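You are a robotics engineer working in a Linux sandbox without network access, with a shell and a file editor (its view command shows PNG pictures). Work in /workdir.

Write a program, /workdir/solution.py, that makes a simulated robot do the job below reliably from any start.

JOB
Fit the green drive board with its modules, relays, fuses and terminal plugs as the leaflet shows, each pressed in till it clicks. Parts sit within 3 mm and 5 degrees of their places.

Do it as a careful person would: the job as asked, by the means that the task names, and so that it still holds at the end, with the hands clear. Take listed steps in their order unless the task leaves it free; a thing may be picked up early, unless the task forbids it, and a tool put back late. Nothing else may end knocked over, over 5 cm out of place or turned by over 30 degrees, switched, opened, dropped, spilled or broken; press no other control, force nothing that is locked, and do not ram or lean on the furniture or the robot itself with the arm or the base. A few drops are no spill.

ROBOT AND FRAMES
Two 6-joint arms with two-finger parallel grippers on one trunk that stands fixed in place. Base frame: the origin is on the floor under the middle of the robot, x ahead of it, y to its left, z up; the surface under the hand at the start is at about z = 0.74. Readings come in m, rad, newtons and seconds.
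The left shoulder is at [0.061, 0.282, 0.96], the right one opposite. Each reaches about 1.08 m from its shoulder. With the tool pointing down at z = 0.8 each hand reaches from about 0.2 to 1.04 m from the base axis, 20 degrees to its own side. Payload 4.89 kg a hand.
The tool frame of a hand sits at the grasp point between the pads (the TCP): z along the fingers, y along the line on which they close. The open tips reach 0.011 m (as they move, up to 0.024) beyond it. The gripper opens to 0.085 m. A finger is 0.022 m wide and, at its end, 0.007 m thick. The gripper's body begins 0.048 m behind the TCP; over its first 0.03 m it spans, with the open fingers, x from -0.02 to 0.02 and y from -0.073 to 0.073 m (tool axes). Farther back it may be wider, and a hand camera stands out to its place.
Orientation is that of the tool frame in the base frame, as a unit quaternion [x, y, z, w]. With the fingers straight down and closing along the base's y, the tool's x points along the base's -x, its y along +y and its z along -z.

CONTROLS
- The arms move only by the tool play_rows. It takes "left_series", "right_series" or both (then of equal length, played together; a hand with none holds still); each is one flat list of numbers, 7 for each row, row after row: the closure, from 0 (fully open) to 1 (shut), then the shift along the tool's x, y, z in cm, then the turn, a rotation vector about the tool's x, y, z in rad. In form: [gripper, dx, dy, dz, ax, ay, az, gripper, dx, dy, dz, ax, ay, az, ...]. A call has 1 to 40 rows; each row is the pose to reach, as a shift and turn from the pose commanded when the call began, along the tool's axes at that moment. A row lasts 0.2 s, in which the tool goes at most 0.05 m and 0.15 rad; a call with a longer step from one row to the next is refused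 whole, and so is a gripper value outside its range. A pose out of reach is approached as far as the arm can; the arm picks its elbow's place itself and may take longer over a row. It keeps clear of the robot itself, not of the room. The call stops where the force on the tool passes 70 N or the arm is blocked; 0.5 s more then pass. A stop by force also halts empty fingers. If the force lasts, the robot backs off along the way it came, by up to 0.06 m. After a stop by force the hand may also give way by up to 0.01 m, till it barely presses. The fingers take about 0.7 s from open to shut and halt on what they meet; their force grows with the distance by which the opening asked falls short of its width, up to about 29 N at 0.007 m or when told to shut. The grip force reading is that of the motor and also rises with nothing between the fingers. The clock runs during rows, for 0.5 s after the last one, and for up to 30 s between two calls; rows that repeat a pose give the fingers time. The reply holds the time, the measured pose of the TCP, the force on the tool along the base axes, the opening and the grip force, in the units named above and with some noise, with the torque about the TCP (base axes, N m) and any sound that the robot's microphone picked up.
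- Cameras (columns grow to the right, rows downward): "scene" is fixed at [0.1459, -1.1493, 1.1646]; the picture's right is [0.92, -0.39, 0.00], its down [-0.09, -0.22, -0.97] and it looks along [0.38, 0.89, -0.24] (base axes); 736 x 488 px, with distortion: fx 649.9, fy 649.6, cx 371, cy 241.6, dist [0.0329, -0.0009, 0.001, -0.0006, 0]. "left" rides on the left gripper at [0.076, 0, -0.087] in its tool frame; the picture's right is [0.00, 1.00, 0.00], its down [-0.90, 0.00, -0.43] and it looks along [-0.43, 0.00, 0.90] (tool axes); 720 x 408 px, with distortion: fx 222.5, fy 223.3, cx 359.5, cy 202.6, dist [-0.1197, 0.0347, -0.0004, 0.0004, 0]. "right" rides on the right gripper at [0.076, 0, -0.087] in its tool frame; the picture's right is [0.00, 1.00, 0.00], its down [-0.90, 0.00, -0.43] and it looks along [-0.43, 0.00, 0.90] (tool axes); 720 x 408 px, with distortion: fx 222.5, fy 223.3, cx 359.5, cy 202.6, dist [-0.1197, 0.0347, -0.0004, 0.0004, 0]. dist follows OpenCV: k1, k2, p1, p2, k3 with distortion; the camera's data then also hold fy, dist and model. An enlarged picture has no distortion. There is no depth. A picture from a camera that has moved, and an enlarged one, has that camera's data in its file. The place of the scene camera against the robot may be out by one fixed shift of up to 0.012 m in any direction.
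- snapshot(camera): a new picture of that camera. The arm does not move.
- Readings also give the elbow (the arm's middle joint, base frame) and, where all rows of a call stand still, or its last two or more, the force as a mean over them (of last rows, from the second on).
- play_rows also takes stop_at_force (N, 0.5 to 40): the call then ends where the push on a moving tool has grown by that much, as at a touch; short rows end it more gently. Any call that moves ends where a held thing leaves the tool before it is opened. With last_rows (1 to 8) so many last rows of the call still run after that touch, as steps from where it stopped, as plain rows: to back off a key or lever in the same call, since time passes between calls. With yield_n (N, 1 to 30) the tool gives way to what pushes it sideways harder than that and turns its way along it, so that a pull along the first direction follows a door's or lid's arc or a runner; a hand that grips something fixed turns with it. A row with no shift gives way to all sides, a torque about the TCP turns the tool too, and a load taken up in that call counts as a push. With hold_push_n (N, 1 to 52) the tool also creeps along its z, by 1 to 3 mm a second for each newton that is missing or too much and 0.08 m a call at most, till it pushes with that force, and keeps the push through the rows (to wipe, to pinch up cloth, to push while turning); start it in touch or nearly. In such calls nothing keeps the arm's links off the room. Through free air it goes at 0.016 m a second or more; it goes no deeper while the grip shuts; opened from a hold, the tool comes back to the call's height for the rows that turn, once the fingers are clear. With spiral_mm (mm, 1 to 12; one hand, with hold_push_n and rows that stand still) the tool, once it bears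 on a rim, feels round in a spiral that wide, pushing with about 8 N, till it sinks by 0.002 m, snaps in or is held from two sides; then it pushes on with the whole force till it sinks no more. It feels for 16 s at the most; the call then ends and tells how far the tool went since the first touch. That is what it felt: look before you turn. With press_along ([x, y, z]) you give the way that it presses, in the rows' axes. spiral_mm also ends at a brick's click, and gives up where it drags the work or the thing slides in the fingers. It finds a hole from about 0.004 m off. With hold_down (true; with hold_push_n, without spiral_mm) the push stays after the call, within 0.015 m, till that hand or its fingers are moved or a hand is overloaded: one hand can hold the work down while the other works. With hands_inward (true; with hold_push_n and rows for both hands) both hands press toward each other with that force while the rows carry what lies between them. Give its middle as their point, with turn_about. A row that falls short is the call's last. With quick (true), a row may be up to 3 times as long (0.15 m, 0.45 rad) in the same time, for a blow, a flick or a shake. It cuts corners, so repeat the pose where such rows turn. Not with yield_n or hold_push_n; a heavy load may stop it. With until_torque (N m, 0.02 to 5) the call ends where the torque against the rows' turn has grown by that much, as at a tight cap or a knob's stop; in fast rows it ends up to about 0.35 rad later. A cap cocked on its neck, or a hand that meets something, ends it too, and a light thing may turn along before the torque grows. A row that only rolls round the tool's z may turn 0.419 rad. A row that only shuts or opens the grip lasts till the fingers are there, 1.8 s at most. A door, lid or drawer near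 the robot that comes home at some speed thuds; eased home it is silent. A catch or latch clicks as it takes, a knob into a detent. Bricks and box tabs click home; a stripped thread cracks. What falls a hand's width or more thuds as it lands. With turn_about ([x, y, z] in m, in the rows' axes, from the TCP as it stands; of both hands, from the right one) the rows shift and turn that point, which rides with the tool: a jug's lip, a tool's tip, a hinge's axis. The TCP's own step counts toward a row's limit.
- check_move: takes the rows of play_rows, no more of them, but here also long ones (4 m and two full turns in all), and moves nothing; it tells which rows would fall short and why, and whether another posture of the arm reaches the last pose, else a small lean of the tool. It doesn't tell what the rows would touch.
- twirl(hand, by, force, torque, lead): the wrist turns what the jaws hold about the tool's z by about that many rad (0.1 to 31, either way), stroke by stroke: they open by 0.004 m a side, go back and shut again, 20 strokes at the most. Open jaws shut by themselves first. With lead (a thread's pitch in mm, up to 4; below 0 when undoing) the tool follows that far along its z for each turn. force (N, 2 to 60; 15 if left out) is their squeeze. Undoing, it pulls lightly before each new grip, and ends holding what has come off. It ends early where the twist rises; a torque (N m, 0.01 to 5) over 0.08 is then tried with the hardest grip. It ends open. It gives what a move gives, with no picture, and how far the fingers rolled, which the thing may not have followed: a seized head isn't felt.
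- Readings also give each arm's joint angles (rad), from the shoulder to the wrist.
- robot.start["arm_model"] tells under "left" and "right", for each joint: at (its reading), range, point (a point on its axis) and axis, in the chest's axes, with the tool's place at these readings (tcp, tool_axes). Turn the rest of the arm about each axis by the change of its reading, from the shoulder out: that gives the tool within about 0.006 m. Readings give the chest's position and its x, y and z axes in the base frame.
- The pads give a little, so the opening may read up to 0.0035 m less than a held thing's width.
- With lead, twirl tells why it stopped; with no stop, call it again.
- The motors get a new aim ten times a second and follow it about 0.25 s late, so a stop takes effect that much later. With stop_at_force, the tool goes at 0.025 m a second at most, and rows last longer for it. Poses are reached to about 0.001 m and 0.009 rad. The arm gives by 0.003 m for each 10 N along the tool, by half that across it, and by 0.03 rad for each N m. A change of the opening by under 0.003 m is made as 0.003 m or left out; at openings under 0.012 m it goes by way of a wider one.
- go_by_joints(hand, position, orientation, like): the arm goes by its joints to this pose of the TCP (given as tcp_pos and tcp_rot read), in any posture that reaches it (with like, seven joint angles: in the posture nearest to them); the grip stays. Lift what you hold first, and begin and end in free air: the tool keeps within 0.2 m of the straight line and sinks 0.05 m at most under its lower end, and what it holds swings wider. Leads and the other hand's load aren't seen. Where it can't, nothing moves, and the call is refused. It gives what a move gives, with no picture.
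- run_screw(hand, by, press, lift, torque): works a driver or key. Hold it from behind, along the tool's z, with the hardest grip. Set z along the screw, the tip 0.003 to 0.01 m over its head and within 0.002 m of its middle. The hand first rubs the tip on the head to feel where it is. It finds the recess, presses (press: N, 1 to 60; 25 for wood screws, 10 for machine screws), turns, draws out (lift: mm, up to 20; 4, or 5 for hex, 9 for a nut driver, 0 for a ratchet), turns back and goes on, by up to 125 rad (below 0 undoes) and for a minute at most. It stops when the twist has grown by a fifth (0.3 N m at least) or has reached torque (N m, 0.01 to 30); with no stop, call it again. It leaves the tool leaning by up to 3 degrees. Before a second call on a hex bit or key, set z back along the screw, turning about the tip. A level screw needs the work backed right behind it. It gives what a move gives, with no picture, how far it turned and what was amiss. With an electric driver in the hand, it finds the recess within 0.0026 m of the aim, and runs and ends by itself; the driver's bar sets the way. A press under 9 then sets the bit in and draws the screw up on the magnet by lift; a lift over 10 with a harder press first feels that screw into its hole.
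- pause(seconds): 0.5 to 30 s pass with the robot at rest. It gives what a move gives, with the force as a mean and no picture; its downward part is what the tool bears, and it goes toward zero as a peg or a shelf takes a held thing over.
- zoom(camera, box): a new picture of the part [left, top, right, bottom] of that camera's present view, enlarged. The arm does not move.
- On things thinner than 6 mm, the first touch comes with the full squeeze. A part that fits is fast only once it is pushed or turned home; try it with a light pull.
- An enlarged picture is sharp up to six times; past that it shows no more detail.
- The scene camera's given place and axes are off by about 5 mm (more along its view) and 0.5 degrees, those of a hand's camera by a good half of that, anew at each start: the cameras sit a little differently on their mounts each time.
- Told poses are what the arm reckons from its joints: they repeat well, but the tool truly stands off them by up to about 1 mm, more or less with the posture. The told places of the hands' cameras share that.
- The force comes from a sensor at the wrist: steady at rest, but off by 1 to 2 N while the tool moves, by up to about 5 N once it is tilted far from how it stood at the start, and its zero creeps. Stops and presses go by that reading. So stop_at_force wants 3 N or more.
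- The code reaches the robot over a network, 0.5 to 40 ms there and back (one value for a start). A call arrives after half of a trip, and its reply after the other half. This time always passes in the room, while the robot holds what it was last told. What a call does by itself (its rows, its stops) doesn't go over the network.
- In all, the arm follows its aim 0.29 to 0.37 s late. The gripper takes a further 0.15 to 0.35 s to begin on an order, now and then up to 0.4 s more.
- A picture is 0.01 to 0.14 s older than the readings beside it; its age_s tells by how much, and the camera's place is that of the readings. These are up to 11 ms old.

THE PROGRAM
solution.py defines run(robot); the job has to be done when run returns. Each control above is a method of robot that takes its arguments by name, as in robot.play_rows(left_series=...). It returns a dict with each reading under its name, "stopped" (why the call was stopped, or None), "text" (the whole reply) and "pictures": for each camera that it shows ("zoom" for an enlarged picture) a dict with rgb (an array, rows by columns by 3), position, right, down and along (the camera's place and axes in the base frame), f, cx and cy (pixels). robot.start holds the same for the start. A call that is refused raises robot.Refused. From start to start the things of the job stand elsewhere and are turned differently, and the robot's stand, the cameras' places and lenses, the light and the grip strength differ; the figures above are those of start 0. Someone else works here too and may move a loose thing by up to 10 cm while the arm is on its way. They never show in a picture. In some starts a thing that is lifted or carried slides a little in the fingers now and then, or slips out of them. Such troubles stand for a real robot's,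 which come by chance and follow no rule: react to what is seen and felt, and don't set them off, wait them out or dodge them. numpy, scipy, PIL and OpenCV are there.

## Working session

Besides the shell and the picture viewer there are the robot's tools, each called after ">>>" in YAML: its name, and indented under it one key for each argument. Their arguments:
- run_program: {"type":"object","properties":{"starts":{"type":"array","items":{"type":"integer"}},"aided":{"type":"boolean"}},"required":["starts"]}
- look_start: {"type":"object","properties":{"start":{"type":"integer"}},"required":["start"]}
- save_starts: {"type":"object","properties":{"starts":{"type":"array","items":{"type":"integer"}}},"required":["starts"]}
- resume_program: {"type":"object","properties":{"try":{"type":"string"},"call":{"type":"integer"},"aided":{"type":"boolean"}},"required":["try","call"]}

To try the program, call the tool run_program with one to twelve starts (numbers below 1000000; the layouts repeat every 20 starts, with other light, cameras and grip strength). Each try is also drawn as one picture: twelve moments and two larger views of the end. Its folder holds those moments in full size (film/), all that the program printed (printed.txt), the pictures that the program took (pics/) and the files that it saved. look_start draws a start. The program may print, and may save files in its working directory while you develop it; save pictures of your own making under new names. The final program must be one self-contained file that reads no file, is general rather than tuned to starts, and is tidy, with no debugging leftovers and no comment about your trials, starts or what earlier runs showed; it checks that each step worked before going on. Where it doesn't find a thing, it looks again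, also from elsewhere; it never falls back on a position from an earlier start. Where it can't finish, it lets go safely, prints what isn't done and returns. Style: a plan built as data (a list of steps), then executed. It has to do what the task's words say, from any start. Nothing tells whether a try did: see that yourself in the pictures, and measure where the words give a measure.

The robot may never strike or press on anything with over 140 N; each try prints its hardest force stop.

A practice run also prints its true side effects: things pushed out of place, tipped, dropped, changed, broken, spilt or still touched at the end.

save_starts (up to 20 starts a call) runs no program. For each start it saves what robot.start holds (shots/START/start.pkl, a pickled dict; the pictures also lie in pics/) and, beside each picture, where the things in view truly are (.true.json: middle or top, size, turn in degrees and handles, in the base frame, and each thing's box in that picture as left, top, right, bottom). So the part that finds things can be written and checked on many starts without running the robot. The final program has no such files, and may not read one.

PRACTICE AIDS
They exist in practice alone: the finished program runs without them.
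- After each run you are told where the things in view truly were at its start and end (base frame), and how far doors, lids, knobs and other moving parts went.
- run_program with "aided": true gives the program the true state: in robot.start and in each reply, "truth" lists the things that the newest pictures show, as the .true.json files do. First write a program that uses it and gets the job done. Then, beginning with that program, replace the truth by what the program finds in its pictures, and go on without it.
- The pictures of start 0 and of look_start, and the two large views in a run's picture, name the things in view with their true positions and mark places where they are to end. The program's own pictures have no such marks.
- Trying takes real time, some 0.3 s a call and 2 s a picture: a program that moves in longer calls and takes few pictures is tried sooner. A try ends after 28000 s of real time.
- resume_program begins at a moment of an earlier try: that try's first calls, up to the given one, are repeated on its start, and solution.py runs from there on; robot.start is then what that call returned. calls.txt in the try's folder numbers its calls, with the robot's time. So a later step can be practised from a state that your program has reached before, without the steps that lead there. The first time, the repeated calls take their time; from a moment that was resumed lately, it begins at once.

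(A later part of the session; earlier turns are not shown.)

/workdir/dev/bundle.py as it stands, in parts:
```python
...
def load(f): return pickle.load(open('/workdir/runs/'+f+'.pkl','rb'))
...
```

```bash
cd /workdir; cat dev/vis.py; cat dev/fit_parts.py; cat solution.py
```

```text
import numpy as np, cv2
from kin import *
MM=1e-3
def ring(x,y,z,sx,sy,sides=4):
    if sides==4: c=np.array([[-1,-1],[1,-1],[1,1],[-1,1]],float)
    else:
        a=np.arange(sides)*2*np.pi/sides; c=np.c_[np.cos(a),np.sin(a)]
    return np.c_[x+c[:,0]*sx/2,y+c[:,1]*sy/2,np.full(sides,z)]*MM
def box(colour,x,y,sx,sy,z0,z1,r=0.0):
    return [(colour,ring(x,y,z0+r,sx-2*r,sy-2*r),ring(x,y,z1-r,sx-2*r,sy-2*r),r*MM)]
def rod(colour,x,y,d,z0,z1):
    return [(colour,ring(x,y,z0,d,d,12),ring(x,y,z1,d,d,12),0.0)]
def pin(colour,x,y,sx,sy,z1,lead=1.2,inset=None):
    inset=min(0.8,0.3*min(sx,sy)) if inset is None else inset
    return box(colour,x,y,sx,sy,lead,z1)+[(colour,ring(x,y,0,sx-2*inset,sy-2*inset),ring(x,y,lead,sx,sy),0.0)]
class Shape:
    def __init__(s,solids,pitch=1.0,counts=None):
        s.colours=[q[0] for q in solids]
        planes,first,edges=[],[],[]
        for k,(_,lo,hi,r) in enumerate(solids):
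            n=len(lo); nxt=np.roll(np.arange(n),-1)
            side=np.cross(lo[nxt]-lo,hi-lo); side/=np.linalg.norm(side,axis=1)[:,None]
            up=unit(np.cross(hi[1]-hi[0],hi[2]-hi[1]))
            first.append(len(planes))
            planes+=[np.r_[m,m@p+r] for m,p in zip([*side,-up,up],[*lo,lo[0],hi[0]])]
            for i in range(n):
                edges+=[(lo[i],lo[nxt[i]],side[i],-up,r,k),(hi[i],hi[nxt[i]],side[i],up,r,k),(lo[i],hi[i],side[i-1],side[i],r,k)]
        s.planes=np.array(planes); s.first=np.array(first)
        a,b,n1,n2,r,k=(np.array(v) for v in zip(*edges))
        L=np.linalg.norm(b-a,axis=1)
        s.counts=np.round(L/(pitch*MM)).astype(int) if counts is None else counts
        e=np.repeat(np.arange(len(a)),s.counts); t=np.concatenate([(np.arange(c)+0.75)/(c+0.5) for c in s.counts])
        s.point=a[e]+(b-a)[e]*t[:,None]; s.along=((b-a)/L[:,None])[e]; s.n1,s.n2,s.radius,s.solid=n1[e],n2[e],r[e],k[e]
        s.corners=np.vstack([np.vstack([q[1],q[2]]) for q in solids])
    def cast(s,eye,rays,slack=0.0):
        """Distance along each ray to each solid (inf where it misses)."""
        den=rays.astype('f4')@s.planes[:,:3].T.astype('f4'); den[den==0]=1e-9
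        t=(s.planes[:,3]-slack-s.planes[:,:3]@eye).astype('f4')/den
        near=np.maximum.reduceat(np.where(den<0,t,-np.inf),s.first,axis=1)
        far=np.minimum.reduceat(np.where(den>0,t,np.inf),s.first,axis=1)
        return np.where((near<far)&(near>0),near,np.inf)
    def outline(s,eye,sel=None):
        v=eye-s.point; f1=(v*s.n1).sum(1)>0; f2=(v*s.n2).sum(1)>0
        mid=s.n1+s.n2; mid/=np.linalg.norm(mid,axis=1)[:,None]
        out=np.cross(s.along,v); out/=np.linalg.norm(out,axis=1)[:,None]; out*=np.sign((out*mid).sum(1))[:,None]
        rim=f1!=f2
        P=s.point+s.radius[:,None]*np.where(rim[:,None],out,mid)
        if sel is not None: return P[sel]
        i=np.flatnonzero(rim|(f1&f2&((s.n1*s.n2).sum(1)<0.5)))
        d=s.cast(eye,P[i]+out[i]*rim[i,None]*0.15*MM+(~rim[i,None])*mid[i]*0.15*MM-eye); d[np.arange(len(i)),s.solid[i]]=np.inf
        i=i[d.min(1)>0.9995]
        return i,P[i],rim[i],out[i]
class View:
    def __init__(s,pic,delta=np.zeros(6)):
        s.rgb=pic['rgb']; s.f=pic['f']; s.mid=np.array([pic['cx'],pic['cy']])
        s.told=np.array(pic['position']),Rot.from_matrix(np.c_[pic['right'],pic['down'],pic['along']]).as_matrix()
        s.mount(delta)
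        s.soft=cv2.GaussianBlur(np.sqrt(s.rgb.astype('f4')+8),(0,0),0.8)
    def mount(s,delta):
        c,C=s.told; s.eye=c+C@delta[:3]; s.axes=C@turn(delta[3:])
    def project(s,P):
        v=(P-s.eye)@s.axes
        return s.f*v[...,:2]/v[...,2:]+s.mid
def find_edges(view,shape,R,p,reach,hidden=None):
    """returns idx, normals, found uv, strength"""
    i,P,rim,out=shape.outline(R.T@(view.eye-p))
    W=P@R.T+p; uv=view.project(W); t=view.project(W+shape.along[i]@R.T*1e-4)-uv
    tl=np.linalg.norm(t,axis=1); t/=tl[:,None]; n=np.c_[-t[:,1],t[:,0]]
    h,w=view.rgb.shape[:2]; m=reach+3
    keep=(uv[:,0]>m)&(uv[:,0]<w-m)&(uv[:,1]>m)&(uv[:,1]<h-m)&(tl>0.3*np.median(tl))
    if hidden is not None: keep&=~hidden(view,W)
    i,uv,t,n,rim=i[keep],uv[keep],t[keep],n[keep],rim[keep]
    k=int(np.ceil(reach))+2; s=np.arange(-k,k+1)
    line=0
    for a in (-1.5,0,1.5):
        q=(uv[:,None]+n[:,None]*s[None,:,None]+a*t[:,None]).astype('f4')
        line=line+cv2.remap(view.soft,q[...,0],q[...,1],cv2.INTER_LINEAR,borderMode=cv2.BORDER_REPLICATE)/3
    g=np.linalg.norm(line[:,2:]-line[:,:-2],axis=2)
    peak=(g[:,1:-1]>=g[:,2:])&(g[:,1:-1]>g[:,:-2]); s=s[2:-2]
    j=np.argmax(peak*np.minimum(g[:,1:-1],2.0+0.2*g[:,1:-1])*np.exp(-0.5*(s/(0.6*reach))**2),axis=1); r=np.arange(len(j))
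    a,b,c=g[r,j],g[r,j+1],g[r,j+2]
    off=s[j]+np.clip(0.5*(a-c)/np.minimum(a-2*b+c,-1e-6),-0.5,0.5)
    wt=np.clip((b-0.25)/1.2,0,1)*peak[r,j]*np.where(rim|(shape.radius[i]==0),1,0.25)
    return i,n,uv+n*off[:,None],wt,off
def draw(view,shape,R,p,im=None,col=(0,255,255)):
    im=view.rgb[:,:,::-1].copy() if im is None else im
    i,P,rim,_=shape.outline(R.T@(view.eye-p))
    for u in view.project(P@R.T+p):
        if abs(u).max()<5000: cv2.circle(im,tuple(np.round(u*16).astype(int)),12,col,-1,cv2.LINE_AA,4)
    return im
from bundle import *
import sys
_,D=pickle.load(open('board.pkl','rb')); d=np.radians
def ns(q): return type('o',(),q)
def bridge(**q):
    g=ns(q); Z=g.z
    S=box('red',0,0,g.px,g.py,Z-g.t,Z)+box('black',0,g.hy,g.hx,g.hl,Z,g.hz)+box('black',0,g.cy,g.cx,g.cl,Z,Z+g.cz)
    for s in (-1,1): S+=rod('blue',s*g.kx,g.ky,g.kd,Z,g.kz)
    return S+pin('black',0,12,g.p1,g.pw,Z-g.t)+pin('black',0,-12,g.p2,g.pw,Z-g.t)
def controller(**q):
    g=ns(q); Z=g.z
    S=box('blue',0,0,g.px,g.py,Z-g.t,Z)+box('metal',g.ux,0,g.ul,g.uw,Z,g.uz,0.4)+box('black',g.cx,0,g.cl,g.cl,Z,Z+g.cz)+box('white',g.bx,0,g.bl,g.bw,Z,g.bz,0.4)+box('black',g.sx,g.sy,g.sl,g.sw,Z,Z+g.cz)
    for s in (-1,1): S+=box('black',g.hx,s*g.hy,g.hl,g.hw,Z,g.hz)
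    return S+pin('black',0,9,g.p1,g.pw,Z-g.t)+pin('black',0,-9,g.p2,g.pw,Z-g.t)
def converter(**q):
    g=ns(q); Z=g.z
    S=box('white',0,0,g.px,g.py,Z-g.t,Z)+rod('black',g.kx,0,g.kd,Z,g.kz)+box('dark',0,g.iy,g.il,g.il,Z,g.iz,1.2)+box('blue',g.tx,0,g.tl,g.tw,Z,g.tz,0.3)+box('black',0,g.cy,g.cx,g.cl,Z,Z+g.cz)
    return S+pin('black',-16,0,g.pw,g.p1,Z-g.t)+pin('black',16,0,g.pw,g.p2,Z-g.t)
def radio(**q):
    g=ns(q); Z=g.z
    S=box('purple',0,0,g.px,g.py,Z-g.t,Z)+box('metal',0,g.sy,g.sl,g.sw,Z,g.sz,0.4)+rod('brass',0,g.ay,g.bd,Z,g.bz)+rod('black',0,g.ay,g.ad,g.bz,g.az)
    return S+pin('black',0,g.pd,g.p1,g.pw,Z-g.t,g.lead,g.inset)+pin('black',0,-g.pd,g.p2,g.pw,Z-g.t,g.lead,g.inset)
def relay(**q):
    g=ns(q)
    S=box('grey',0,0,g.w,g.w2,g.z,g.h,g.r)+box('white',0,g.sy,g.sl,g.sw,g.h-0.1,g.h+0.15)+pin('brass',0,g.k2y,g.kl,g.kw,g.z)
    for s in (-1,1): S+=pin('brass',s*g.k1x,g.k1y,g.kw,g.kl,g.z)
    return S
def fuse(**q):
    g=ns(q)
    S=box('y',0,0,g.w,g.t,g.z,g.m+0.5,g.r)+box('y',0,0,g.w2,g.t2,g.m,g.h,g.r)
    for s in (-1,1): S+=pin('metal',s*g.fd,0,g.kl,g.kw,g.z)
    return S
def plug(**q):
    g=ns(q)
    return box('g',0,0,g.w,g.t,g.z,g.h,g.r)+pin('g',0,0,g.nx,g.ny,g.z,g.lead,g.inset)
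def stand(**q):
    g=ns(q); S=box('b',0,0,g.px,g.py,0,g.z)
    for a in (-1,1):
        for s in (-1,1): S+=box('b',a*g.d+s*g.fd,0,g.fx,g.fy,g.z,g.h)
    return S
def grp(nm,R,c,h):
    pics=[]
    for j in range(7):
        try: pics.append(load(f'005_start8/{nm}_{j}'))
        except FileNotFoundError: pass
    return [pics,R,np.array(c)-R@[0,0,h*5e-4]]
jobs=dict(
bridge=(bridge,dict(z=8.6,t=1.6,px=40,py=34,hy=2.5,hx=26,hl=22,hz=27,cy=-12.5,cx=9,cl=4,cz=1.5,kx=14,ky=-12.7,kd=5.6,kz=15,p1=30,p2=16,pw=4),[grp('01bridgemodule',Rz(d(-54)),(0.424,0.278,0.753),27),grp('02bridgemodule',Rz(d(-39)),(0.509,-0.19,0.753),27)],['z']),
controller=(controller,dict(z=8.6,t=1.6,px=52,py=26,ux=-19.5,ul=12,uw=11,uz=19,cx=0.5,cl=11,cz=1.5,bx=22,bl=5,bw=6,bz=12,sx=13.5,sy=4,sl=5,sw=4,hx=6.5,hy=11.3,hl=35,hw=2.5,hz=17,p1=40,p2=24,pw=4),[grp('03controllermodule',Rz(d(-90)),(0.617,0.226,0.7495),19)],['z']),
converter=(converter,dict(z=8.6,t=1.6,px=42,py=22,kx=-15,kd=8.6,kz=20,iy=-2,il=12,iz=16,tx=14.5,tl=7,tw=12,tz=19,cy=8,cx=8,cl=3,cz=1.5,p1=16,p2=10,pw=4),[grp('04convertermodule',Rz(d(-14)),(0.588,-0.292,0.7505),21)],['z']),
radio=(radio,dict(z=8.6,t=1.6,px=24,py=28,sy=-4.5,sl=17,sw=15,sz=12,ay=8,bd=6,bz=14.5,ad=8,az=35,pd=9.5,p1=16,p2=10,pw=4,lead=1.2,inset=0.8),[grp('05radiomodule',Rz(d(48))@Ry(d(107))@Rz(np.pi),(0.516,0.076,0.749),37)],[]),
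relay=(relay,dict(w=26,w2=26,z=9,h=34,r=1,sy=-9.5,sl=22,sw=4,k2y=-8,kl=6.4,kw=1.2,k1x=8.5,k1y=4),[grp('06greyrelay',Rz(d(-86))@Ry(-np.pi/2),(0.55,0.164,0.753),34),grp('07greyrelay',Rz(d(-78))@Ry(-np.pi/2),(0.418,0.055,0.753),34)],[]),
fuse=(fuse,dict(w=28,t=8,z=9,m=27,h=30.6,w2=29.4,t2=9,r=0.8,fd=8,kl=8,kw=1.2),[grp('08yellowfuse',Rz(d(141))@Rx(d(88)),(0.432,-0.035,0.744),31),grp('09pinkfuse',Rz(d(-20))@Rx(d(88)),(0.496,-0.054,0.744),31)],[]),
green=(plug,dict(w=17.2,t=15,z=8,h=25,r=0.7,nx=15,ny=10,lead=1.2,inset=0.8),[grp('10greenplug',Rz(d(15))@Rx(d(90)),(0.649,0.168,0.7475),25),grp('11greenplug',Rz(d(70))@Rx(d(90)),(0.443,-0.173,0.7475),25)],[]),
orange=(plug,dict(w=24.8,t=15,z=8,h=25,r=0.7,nx=22.6,ny=10,lead=1.2,inset=0.8),[grp('12orangeplug',Rz(d(21))@Rx(d(90)),(0.47,0.176,0.7475),25)],[]),
stand=(stand,dict(px=104,py=32,z=3,d=29,fd=8,fx=13,fy=6,h=14),[grp('13fusestand',Rz(d(-90)),(0.66,-0.215,0.747),14)],['z']))
if __name__=='__main__':
  allims=[]
  for nm in sys.argv[1:] or jobs:
    f,par,G,fx=jobs[nm]; print(nm)
    x,_,ims=bundle(f,par,G,D,pitch=0.8,fixed=fx,reaches=(9,8,8,6,6,5,4,3,3,2.5) if nm!='stand' else (5,5,4,3,2),view_sig=(0.2e-3,0.0005))
    allims+=[ims[1],ims[4]]
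  sheet(allims,'/tmp/a.png',4,(130,590))
import sys; sys.path.insert(0,'/workdir/dev')
from base import *
def run(robot):
    t0=time.time()
    st={'last':robot.start}
    L=Arm(robot,'left',st); R=Arm(robot,'right',st)
    T=robot.start['truth']
    pickle.dump(robot.start,open('start.pkl','wb'))
    for A,y in ((L,0.22),(R,-0.28)):
        for j,x in enumerate((0.76,0.58,0.38)):
            A.move([x+0.076,y,1.053],TR(0),hold=1)
            A.keep(robot.zoom(camera=A.side,box=[144,0,576,245]),'zoom',f'survey_{A.side}_{j}')
        for g in (0,0.5):
            A.move(g=g,hold=4)
            A.zoom(A.meas()[0]+np.array([0,0,0.003 if g<0.4 else -0.004]),0.066 if g<0.4 else 0.04,f'fing_{A.side}_{g}')
        A.move([0.40,0.6*A.sign,1.08],TR(0),g=0)
    things=[t for t in T if any(k in t['name'] for k in ('module','relay','w fuse','k fuse','plug'))]
    board=[t for t in T if 'board' in t['name']][0]
    for A in (L,R):
        c=np.array(board['centre'])
        for j,(yaw,tilt) in enumerate([(0,0),(1.3,0),(-1.3,0),(0.2,-0.5)]):
            Rm=TR(yaw,tilt); cam=c+Rm@np.array([0.07,0,-0.22])
            if not A.can(cam-Rm@CAM_P,Rm): continue
            A.move(cam-Rm@CAM_P,Rm,hold=2); A.zoom(c,0.2,f'board_{A.side}_{j}')
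        for k,t in enumerate(things):
            c=np.array(t['centre']); nm=t['name'].split(); nm=nm[0]+nm[-1]
            if (c[1]>0)!=(A is L): continue
            p=np.array([c[0],c[1],0.815]); Rm=TR(0)
            if not A.can(p,Rm): Rm=TR(0,-0.35); p[0]-=0.03
            if not A.can(p,Rm): print('skip',t); continue
            if A.p[2]>0.9: A.move([p[0],p[1],0.9],Rm)
            A.move(p,Rm,hold=1)
            A.zoom(c,0.085,f'part_{k:02d}{nm}')
        A.move(A.p+[0,0,0.1]); A.move([0.40,0.6*A.sign,1.08],TR(0),g=0)
    print('real',time.time()-t0)
```

```bash
cd /workdir; cat dev/bundle.py dev/fit_board.py dev/perview.py dev/fing.py dev/mont.py dev/rect.py; ls runs/006_start1; python3 -c "
import pickle
s=pickle.load(open('runs/006_start1/start.pkl','rb'))
for t in s['truth']: print(t)
print(s.keys())
print({k:v for k,v in s['pictures']['left'].items() if k!='rgb'})
"
```

```text
from vis import *
import pickle
def load(f): return pickle.load(open('/workdir/runs/'+f+'.pkl','rb'))
def bundle(make,par,groups,delta,pitch=1.0,reaches=(12,8,6,4,3,2.5,2),fixed=(),free_delta=False,view_sig=(0.15e-3,0.0005),par_sig=1.0,pose_sig=None,out=None,warm=3):
    """groups: list of [pics,R,p]; par dict of dims (mm)"""
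    names=[k for k in par if k not in fixed]; x0=np.array([par[k] for k in names],float); x=x0.copy()
    mk=lambda x,c=None: Shape(make(**{**par,**dict(zip(names,x))}),pitch,c)
    views=[(g,View(pic,delta)) for g,G in enumerate(groups) for pic in G[0]]
    nv=len(views); ng=len(groups); dv=np.zeros((nv,6)); delta=delta.copy(); dg=np.zeros((ng,6))
    N=len(x)+6*ng+6*nv+6
    for it,reach in enumerate([reaches[0]]*warm+list(reaches)+[reaches[-1]]*2):
        sh=mk(x); shs=[mk(x+0.01*np.eye(len(x))[k],sh.counts) for k in range(len(x))] if it>=warm else []
        H=np.zeros((N,N)); b=np.zeros(N); allr=[]
        for vi,(g,v) in enumerate(views):
            _,R,p=groups[g]; v.mount(delta+dv[vi])
            i,n,uv,wt,off=find_edges(v,sh,R,p,reach)
            eye=R.T@(v.eye-p); P=sh.outline(eye,i); W=P@R.T+p
            f=lambda W:((v.project(W)-uv)*n).sum(1)
            r=f(W); J=np.zeros((len(i),N))
            for k,s2 in enumerate(shs): J[:,k]=(f(s2.outline(eye,i)@R.T+p)-r)/0.01
            for k in range(6):
                e=np.eye(6)[k]*1e-6
                J[:,len(x)+6*g+k]=(f((W-p)@turn(e[3:]).T+p+e[:3])-r)/1e-6
                v.mount(delta+dv[vi]+e); J[:,len(x)+6*ng+6*vi+k]=(f(W)-r)/1e-6; v.mount(delta+dv[vi])
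            J[:,-6:]=J[:,len(x)+6*ng+6*vi:][:,:6]
            w=wt/(1+(r/(0.25*reach))**2)**2
            H+=J.T@(J*w[:,None]); b+=J.T@(w*r); allr.append(abs(r[wt>0.5]))
        ps=pose_sig if pose_sig is not None else [1e-2]*3+[0.1]*3
        pr=np.r_[np.full(len(x),1/par_sig**2),np.tile(1/np.array(ps)**2,ng),np.tile([1/view_sig[0]**2]*3+[1/view_sig[1]**2]*3,nv),([1/3e-3**2]*3+[1/5e-3**2]*3) if free_delta else [1e14]*6]
        cur=np.r_[x-x0,dg.ravel(),dv.ravel(),delta if free_delta else np.zeros(6)]
        d=-np.linalg.solve(H+np.diag(pr),b+pr*cur)
        x+=d[:len(x)]; dd=d[len(x):len(x)+6*ng].reshape(-1,6); dg+=dd; dv+=d[len(x)+6*ng:-6].reshape(-1,6); delta+=d[-6:]
        for g in range(ng): groups[g][1]=turn(dd[g,3:])@groups[g][1]; groups[g][2]=groups[g][2]+dd[g,:3]
    sd=np.sqrt(np.diag(np.linalg.inv(H+np.diag(pr))))
    print(' '.join(f'{k}={v:.2f}'+(f'(±{s:.2f})' if s>0.08 else '') for k,v,s in zip(names,x,sd)))
    print('  median resid',np.median(np.concatenate(allr)).round(2),'view shifts mm',abs(dv[:,:3]).max(0).round(5)*1e3,'delta',delta.round(5))
    for g in groups: print('  pose',g[2].round(5),Rot.from_matrix(g[1]).as_euler('ZYX',degrees=True).round(2),'lowest',((mk(x).corners@g[1].T+g[2])[:,2].min()).round(5))
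    sh=mk(x); ims=[]
    for vi,(g,v) in enumerate(views):
        v.mount(delta+dv[vi]); ims.append(draw(v,sh,groups[g][1],groups[g][2]))
    return dict(zip(names,x)),delta,ims
def sheet(ims,path,cols=2,crop=None):
    if crop: ims=[i[:,crop[0]:crop[1]] for i in ims]
    ims=[cv2.copyMakeBorder(i,0,max(j.shape[0] for j in ims)-i.shape[0],0,max(j.shape[1] for j in ims)-i.shape[1],0) for i in ims]
    while len(ims)%cols: ims=ims+[ims[0]*0]
    cv2.imwrite(path,np.vstack([np.hstack(ims[k:k+cols]) for k in range(0,len(ims),cols)]))
from bundle import *
def board(**q):
    g=type('o',(),q); Z=g.pz
    S=box('grey',0,0,228,156,0,g.bz)+box('green',0,0,g.px,g.py,Z-1.6,Z)
    def patch(x,y,sx,sy): return box('x',x,y,sx,sy,Z-0.2,Z+0.02)
    for x in (g.xm1,g.xm2): S+=patch(x,g.y1,25+g.e,21+g.e)+box('g',x,g.y1,g.gx,g.gy,Z,Z+g.gh)
    S+=patch(g.xo,g.y1,33+g.e,21+g.e)+box('g',g.xo,g.y1,g.gx+g.ox,g.gy,Z,Z+g.gh)
    for x,y in ((g.xf1,g.y1),(g.xf2,g.y3)):
        S+=patch(x,y,35+g.e,15+g.e)
        for s in (-1,1): S+=box('k',x+s*g.fd,y,g.fx,g.fy,Z,Z+g.fh)
    for x in (g.xb1,g.xb2): S+=patch(x,g.y2,45+g.e,39+g.e)+box('k',x,g.y2+g.b1y,g.b1x,g.hy,Z,Z+g.hh)+box('k',x,g.y2+g.b2y,g.b2x,g.hy,Z,Z+g.hh)
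    for x in (g.xk1,g.xk2):
        S+=patch(x,g.y2k,31+g.e,31+g.e)+box('k',x,g.y2k+g.k2y,g.kl,g.kw,Z,Z+g.kh)
        for s in (-1,1): S+=box('k',x+s*g.k1x,g.y2k+g.k1y,g.kw,g.kl,Z,Z+g.kh)
    S+=patch(g.xc,g.y3,57+g.e,31+g.e)+box('k',g.xc+g.c1o,g.y3+g.c1y,g.c1x,g.hy,Z,Z+g.hh)+box('k',g.xc+g.c2o,g.y3+g.c2y,g.c2x,g.hy,Z,Z+g.hh)
    S+=patch(g.xv,g.y3,47+g.e,27+g.e)+box('k',g.xv+g.v1x,g.y3,g.hy,g.v1y,Z,Z+g.hh)+box('k',g.xv+g.v2x,g.y3,g.hy,g.v2y,Z,Z+g.hh)
    S+=patch(g.xr,g.y3,29+g.e,33+g.e)+box('k',g.xr,g.y3+g.r1y,g.r1x,g.hy,Z,Z+g.hh)+box('k',g.xr,g.y3+g.r2y,g.r2x,g.hy,Z,Z+g.hh)
    return S
par=dict(pz=18,bz=5,px=210,py=139,e=0,y1=49.5,y2=1.5,y2k=2,y3=-46,xm1=-74.5,xm2=-16.5,xo=82.5,xf1=34.5,xf2=84.5,xb1=-74.5,xb2=-16.5,xk1=37.5,xk2=83,xc=-69.5,xv=-4.5,xr=44,
 gx=19,gy=15,gh=8,ox=8,fd=7.7,fx=12,fy=5.2,fh=9,b1y=12,b1x=34,b2y=-12,b2x=20,hy=8,hh=7,k2y=-8,kl=10,kw=5,kh=9,k1x=8,k1y=4,c1o=0,c2o=0,c1y=9,c2y=-9,c1x=44,c2x=28,v1x=-16,v2x=16,v1y=20,v2y=14,r1y=9,r2y=-9,r1x=20,r2x=13)
D=np.array([5.3e-4,2.4e-4,-3.21e-3,2.2e-4,-3.95e-3,-7.44e-3])
G=[[[load(f'005_start8/00driveboard_{j}') for j in range(7)],Rz(np.radians(-98)),np.array([0.66,-0.005,0.742])]]
x,D,ims=bundle(board,par,G,D,pitch=2.0,reaches=(5,5,4,4,3,3,2,2,1.5),free_delta=True,warm=2,par_sig=2)
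pickle.dump((x,D),open('board.pkl','wb'))
sheet([cv2.resize(i[:,100:620],None,fx=1.7,fy=1.7,interpolation=cv2.INTER_CUBIC) for i in ims[2:]][:4],'/tmp/a.png')
par.update(x); rnd=dict(px=212,py=140,y1=50,y2=2,y2k=2,y3=-46,xm1=-75,xm2=-17,xo=83,xf1=34,xf2=85,xb1=-75,xb2=-17,xk1=37,xk2=83,xc=-70,xv=-5,xr=44,pz=17.6,c1o=0,c2o=0)
par.update(rnd)
x,D,ims=bundle(board,par,G,D,pitch=2.0,reaches=(3,2,2,1.5),free_delta=True,warm=1,par_sig=2,fixed=list(rnd))
par.update(x); pickle.dump((par,D),open('board.pkl','wb'))
from fit_parts import *
from scipy.ndimage import map_coordinates
def best_shift(v,sh,R,p,k=24):
    i,P,rim,out=sh.outline(R.T@(v.eye-p)); W=P@R.T+p; uv=v.project(W); t=v.project(W+sh.along[i]@R.T*1e-4)-uv; t/=np.linalg.norm(t,axis=1)[:,None]; n=np.c_[-t[:,1],t[:,0]]
    gx=cv2.Sobel(v.soft,-1,1,0)/4; gy=cv2.Sobel(v.soft,-1,0,1)/4
    d=np.arange(-k,k+1); U=np.clip(np.round(uv[:,0,None,None]+d[None,None,:]).astype(int),0,719); V=np.clip(np.round(uv[:,1,None,None]+d[None,:,None]).astype(int),0,410)
    s=np.minimum(np.linalg.norm(gx[V,U]*n[:,0,None,None,None]+gy[V,U]*n[:,1,None,None,None],axis=-1),2).mean(0)
    a,b=np.unravel_index(s.argmax(),s.shape); return d[b],d[a],s.max().round(2)
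for nm in ('relay','fuse','green','bridge','radio'):
    f,par,G,fx=jobs[nm]
    x,_,ims=bundle(f,par,G,D,pitch=0.8,fixed=fx,reaches=(9,8,6,5,4,3,2.5),view_sig=(0.2e-3,0.0005))
    sh=Shape(f(**{**par,**x}),0.8)
    for pics,R,p in G:
        print([tuple(map(float,best_shift(View(q,D),sh,R,p)))+(q['age_s'],) for q in pics])
from rect import *
from base import CAM_P,CAM_R
_,D=pickle.load(open('board.pkl','rb'))
C=Rot.from_matrix(np.c_[[0,1,0],[-0.9024,0,-0.431],[-0.431,0,0.9024]]).as_matrix()
D=D.copy(); D[:3]+=C.T@[0,0,-0.0013]
for f in ['005_start8/fing_0','005_start8/fing_0.5','005_start8/00driveboard_2','005_start8/06greyrelay_4','005_start8/grip_0.0_0']:
    p=load(f); t,R=p['tcp']; print(R.T@(p['position']-t),(R.T@np.c_[p['right'],p['down'],p['along']]).round(4).T.tolist())
def gam(i): return (255*(i/255.)**0.5).astype('u1')
ims=[]
p=load('005_start8/fing_0'); t,R=p['tcp']
for s in (-1,1): ims.append(gam(rectify(p,R,t,s*42.6,(-16,16,-32,16),0.08,D,plane='xz')))
p=load('005_start8/fing_0.5'); t,R=p['tcp']
ims.append(gam(rectify(p,R,t,11,(-40,40,-20,28),0.08,D,plane='yz')))
a=np.hstack(ims)
ims=[]
for f,pl in (('grip_0.0_0','xz'),('grip_1.6_0.65','yz'),('grip_1.6_0','yz')):
    p=load('005_start8/'+f); o=p['other']; R=Rot.from_quat(o['right_tcp_rot']).as_matrix(); t=np.array(o['right_tcp_pos'])
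    ims.append(gam(rectify(p,R,t,0,(-90,110 if pl=='xz' else 90,-160,35),0.31,plane=pl,grid=10)))
b=np.hstack(ims); w=min(a.shape[1],b.shape[1]); cv2.imwrite('/tmp/a.png',np.vstack([a[:,:w],b[:,:w]]))
import sys,cv2,numpy as np
# usage: mont.py out cols [rot] files...
out=sys.argv[1]; cols=int(sys.argv[2]); fs=sys.argv[3:]
rot=False; sc=1
if fs[0]=='rot': rot=True; fs=fs[1:]
if fs[0].startswith('s='): sc=float(fs[0][2:]); fs=fs[1:]
ims=[]
for f in fs:
    im=cv2.imread(f)
    if rot: im=im[::-1,::-1].copy()
    if sc!=1: im=cv2.resize(im,None,fx=sc,fy=sc,interpolation=cv2.INTER_AREA if sc<1 else cv2.INTER_CUBIC)
    cv2.putText(im,f.split('/')[-1][:-4],(3,12),0,0.4,(0,255,255),1)
    ims.append(im)
h=max(i.shape[0] for i in ims); w=max(i.shape[1] for i in ims)
W=np.zeros((h*((len(ims)+cols-1)//cols),w*cols,3),np.uint8)
for k,im in enumerate(ims): W[k//cols*h:k//cols*h+im.shape[0],k%cols*w:k%cols*w+im.shape[1]]=im
cv2.imwrite(out,W)
import sys; sys.path.insert(0,'/workdir/dev')
import pickle,numpy as np,cv2
from kin import *
def rectify(pic,R,p,z,ext,res,delta=None,grid=5,plane='xy'):
    xs=np.arange(ext[0],ext[1],res); ys=np.arange(ext[3],ext[2],-res)
    X,Y=np.meshgrid(xs,ys); Z=np.full_like(X,z)
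    P=np.stack({'xy':[X,Y,Z],'xz':[X,Z,Y],'yz':[Z,X,Y]}[plane],-1)*1e-3@R.T+p
    C=np.c_[pic['right'],pic['down'],pic['along']]; c=pic['position']
    if delta is not None: c=c+C@delta[:3]; C=C@turn(delta[3:])
    v=(P-c)@C
    im=cv2.remap(pic['rgb'],(pic['f']*v[...,0]/v[...,2]+pic['cx']).astype('f4'),(pic['f']*v[...,1]/v[...,2]+pic['cy']).astype('f4'),cv2.INTER_CUBIC)[:,:,::-1].copy()
    ov=im.copy()
    for x in range(int(np.ceil(ext[0]/grid)*grid),int(ext[1]),grid):
        u=int(round((x-ext[0])/res)); cv2.line(ov,(u,0),(u,im.shape[0]),(0,255,255) if x%(2*grid)==0 else (255,255,255),1)
        if x%(2*grid)==0: cv2.putText(im,str(x),(u+2,12),0,0.4,(0,0,255),1)
    for y in range(int(np.ceil(ext[2]/grid)*grid),int(ext[3]),grid):
        u=int(round((ext[3]-y)/res)); cv2.line(ov,(0,u),(im.shape[1],u),(0,255,255) if y%(2*grid)==0 else (255,255,255),1)
        if y%(2*grid)==0: cv2.putText(im,str(y),(2,u-2),0,0.4,(0,0,255),1)
    return cv2.addWeighted(im,0.75,ov,0.25,0)
def load(f): return pickle.load(open('/workdir/runs/'+f+'.pkl','rb'))
board_left_0.pkl
board_left_0.png
board_left_1.pkl
board_left_1.png
board_left_2.pkl
board_left_2.png
board_left_3.pkl
board_left_3.png
board_right_0.pkl
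board_right_0.png
board_right_1.pkl
board_right_1.png
board_right_2.pkl
board_right_2.png
board_right_3.pkl
board_right_3.png
calls.txt
film
film.png
fing_left_0.5.pkl
fing_left_0.5.png
fing_left_0.pkl
fing_left_0.png
fing_right_0.5.pkl
fing_right_0.5.png
fing_right_0.pkl
fing_right_0.png
part_00bridgemodule.pkl
part_00bridgemodule.png
part_01bridgemodule.pkl
part_01bridgemodule.png
part_02controllermodule.pkl
part_02controllermodule.png
part_03convertermodule.pkl
part_03convertermodule.png
part_04radiomodule.pkl
part_04radiomodule.png
part_05greyrelay.pkl
part_05greyrelay.png
part_06greyrelay.pkl
part_06greyrelay.png
part_07yellowfuse.pkl
part_07yellowfuse.png
part_08pinkfuse.pkl
part_08pinkfuse.png
part_09greenplug.pkl
part_09greenplug.png
part_10greenplug.pkl
part_10greenplug.png
part_11orangeplug.pkl
part_11orangeplug.png
pics
printed.txt
solution.py
start.pkl
survey_left_0.pkl
survey_left_0.png
survey_left_1.pkl
survey_left_1.png
survey_left_2.pkl
survey_left_2.png
survey_right_0.pkl
survey_right_0.png
survey_right_1.pkl
survey_right_1.png
survey_right_2.pkl
survey_right_2.png
{'name': 'drive board', 'centre': [0.733, 0.073, 0.754], 'size': [0.228, 0.156, 0.028], 'yaw': -179.0, 'tilt': 0, 'foot_top_z': [0.74, 0.768]}
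{'name': 'bridge module', 'centre': [0.49, 0.005, 0.753], 'size': [0.04, 0.034, 0.027], 'yaw': -104.0, 'tilt': 0, 'foot_top_z': [0.74, 0.767]}
{'name': 'bridge module', 'centre': [0.683, -0.122, 0.753], 'size': [0.04, 0.034, 0.027], 'yaw': -153.0, 'tilt': 0, 'foot_top_z': [0.74, 0.767]}
{'name': 'controller module', 'centre': [0.574, 0.149, 0.749], 'size': [0.052, 0.026, 0.019], 'yaw': -100.0, 'tilt': 0, 'foot_top_z': [0.74, 0.759]}
{'name': 'converter module', 'centre': [0.52, 0.063, 0.75], 'size': [0.042, 0.022, 0.021], 'yaw': -24.0, 'tilt': 0, 'foot_top_z': [0.74, 0.761]}
{'name': 'radio module', 'centre': [0.796, 0.367, 0.749], 'size': [0.024, 0.028, 0.037], 'yaw': 157.0, 'tilt': 107, 'foot_top_z': [0.732, 0.765]}
{'name': 'grey relay', 'centre': [0.605, 0.279, 0.753], 'size': [0.026, 0.026, 0.034], 'yaw': 68.0, 'tilt': 90, 'foot_top_z': [0.74, 0.766]}
{'name': 'grey relay', 'centre': [0.83, -0.05, 0.753], 'size': [0.026, 0.026, 0.034], 'yaw': 137.0, 'tilt': 90, 'foot_top_z': [0.74, 0.766]}
{'name': 'yellow fuse', 'centre': [0.669, -0.19, 0.744], 'size': [0.029, 0.009, 0.031], 'yaw': -20.0, 'tilt': 88, 'foot_top_z': [0.739, 0.749]}
{'name': 'pink fuse', 'centre': [0.584, -0.144, 0.744], 'size': [0.029, 0.009, 0.031], 'yaw': 19.0, 'tilt': 88, 'foot_top_z': [0.739, 0.749]}
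{'name': 'green terminal plug', 'centre': [0.758, 0.284, 0.747], 'size': [0.017, 0.015, 0.025], 'yaw': -150.0, 'tilt': 90, 'foot_top_z': [0.74, 0.755]}
{'name': 'green terminal plug', 'centre': [0.702, -0.298, 0.747], 'size': [0.017, 0.015, 0.025], 'yaw': 166.0, 'tilt': 90, 'foot_top_z': [0.74, 0.755]}
{'name': 'orange terminal plug', 'centre': [0.664, 0.239, 0.747], 'size': [0.025, 0.015, 0.025], 'yaw': -46.0, 'tilt': 90, 'foot_top_z': [0.74, 0.755]}
{'name': 'green axle collar', 'centre': [0.595, 0.43, 0.749], 'size': [0.013, 0.013, 0.018], 'yaw': -90.0, 'tilt': 0, 'foot_top_z': [0.74, 0.758]}
{'name': 'brass thumb nut', 'centre': [0.67, 0.475, 0.747], 'size': [0.023, 0.023, 0.015], 'yaw': -90.0, 'tilt': 0, 'foot_top_z': [0.74, 0.755]}
{'name': 'brass thumb nut', 'centre': [0.665, 0.41, 0.747], 'size': [0.023, 0.023, 0.015], 'yaw': -90.0, 'tilt': 0, 'foot_top_z': [0.74, 0.755]}
dict_keys(['stopped', 'text', 'time', 'left_tcp_pos', 'left_tcp_rot', 'left_force', 'left_moment', 'left_gripper_width', 'left_gripper_force', 'left_joint angles', 'left_elbow', 'right_tcp_pos', 'right_tcp_rot', 'right_force', 'right_moment', 'right_gripper_width', 'right_gripper_force', 'right_joint angles', 'right_elbow', 'chest position', 'chest axes', 'truth', 'pictures', 'arm_model'])
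{'position': array([0.556 , 0.4514, 1.1255]), 'right': array([-1.e-04,  1.e+00,  3.e-04]), 'down': array([0.902 , 0.    , 0.4316]), 'along': array([ 4.316e-01,  3.000e-04, -9.020e-01]), 'f': 222.5, 'cx': 359.5, 'cy': 202.6, 'fy': 223.3, 'dist': array([-0.1197,  0.0347, -0.0004,  0.0004,  0.    ]), 'model': 'radial', 'age_s': 0.048}
```

View /workdir/start0/pics/000_scene.png

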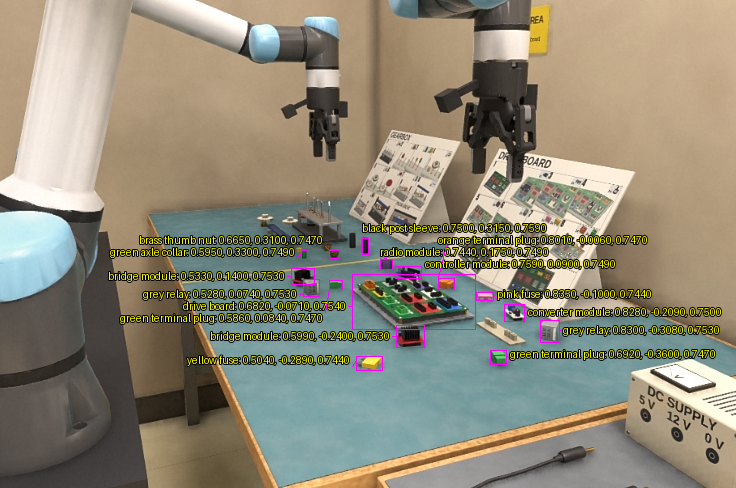

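```bash
cd /workdir; python3 dev/mont.py /tmp/a.png 2 runs/006_start1/survey_left_0.png runs/006_start1/survey_right_0.png runs/006_start1/survey_left_1.png runs/006_start1/survey_right_1.png runs/006_start1/survey_left_2.png runs/006_start1/survey_right_2.png; python3 dev/mont.py /tmp/b.png 4 s=0.5 runs/006_start1/part_*.png runs/006_start1/fing*.png
```

```text
(no output)
```

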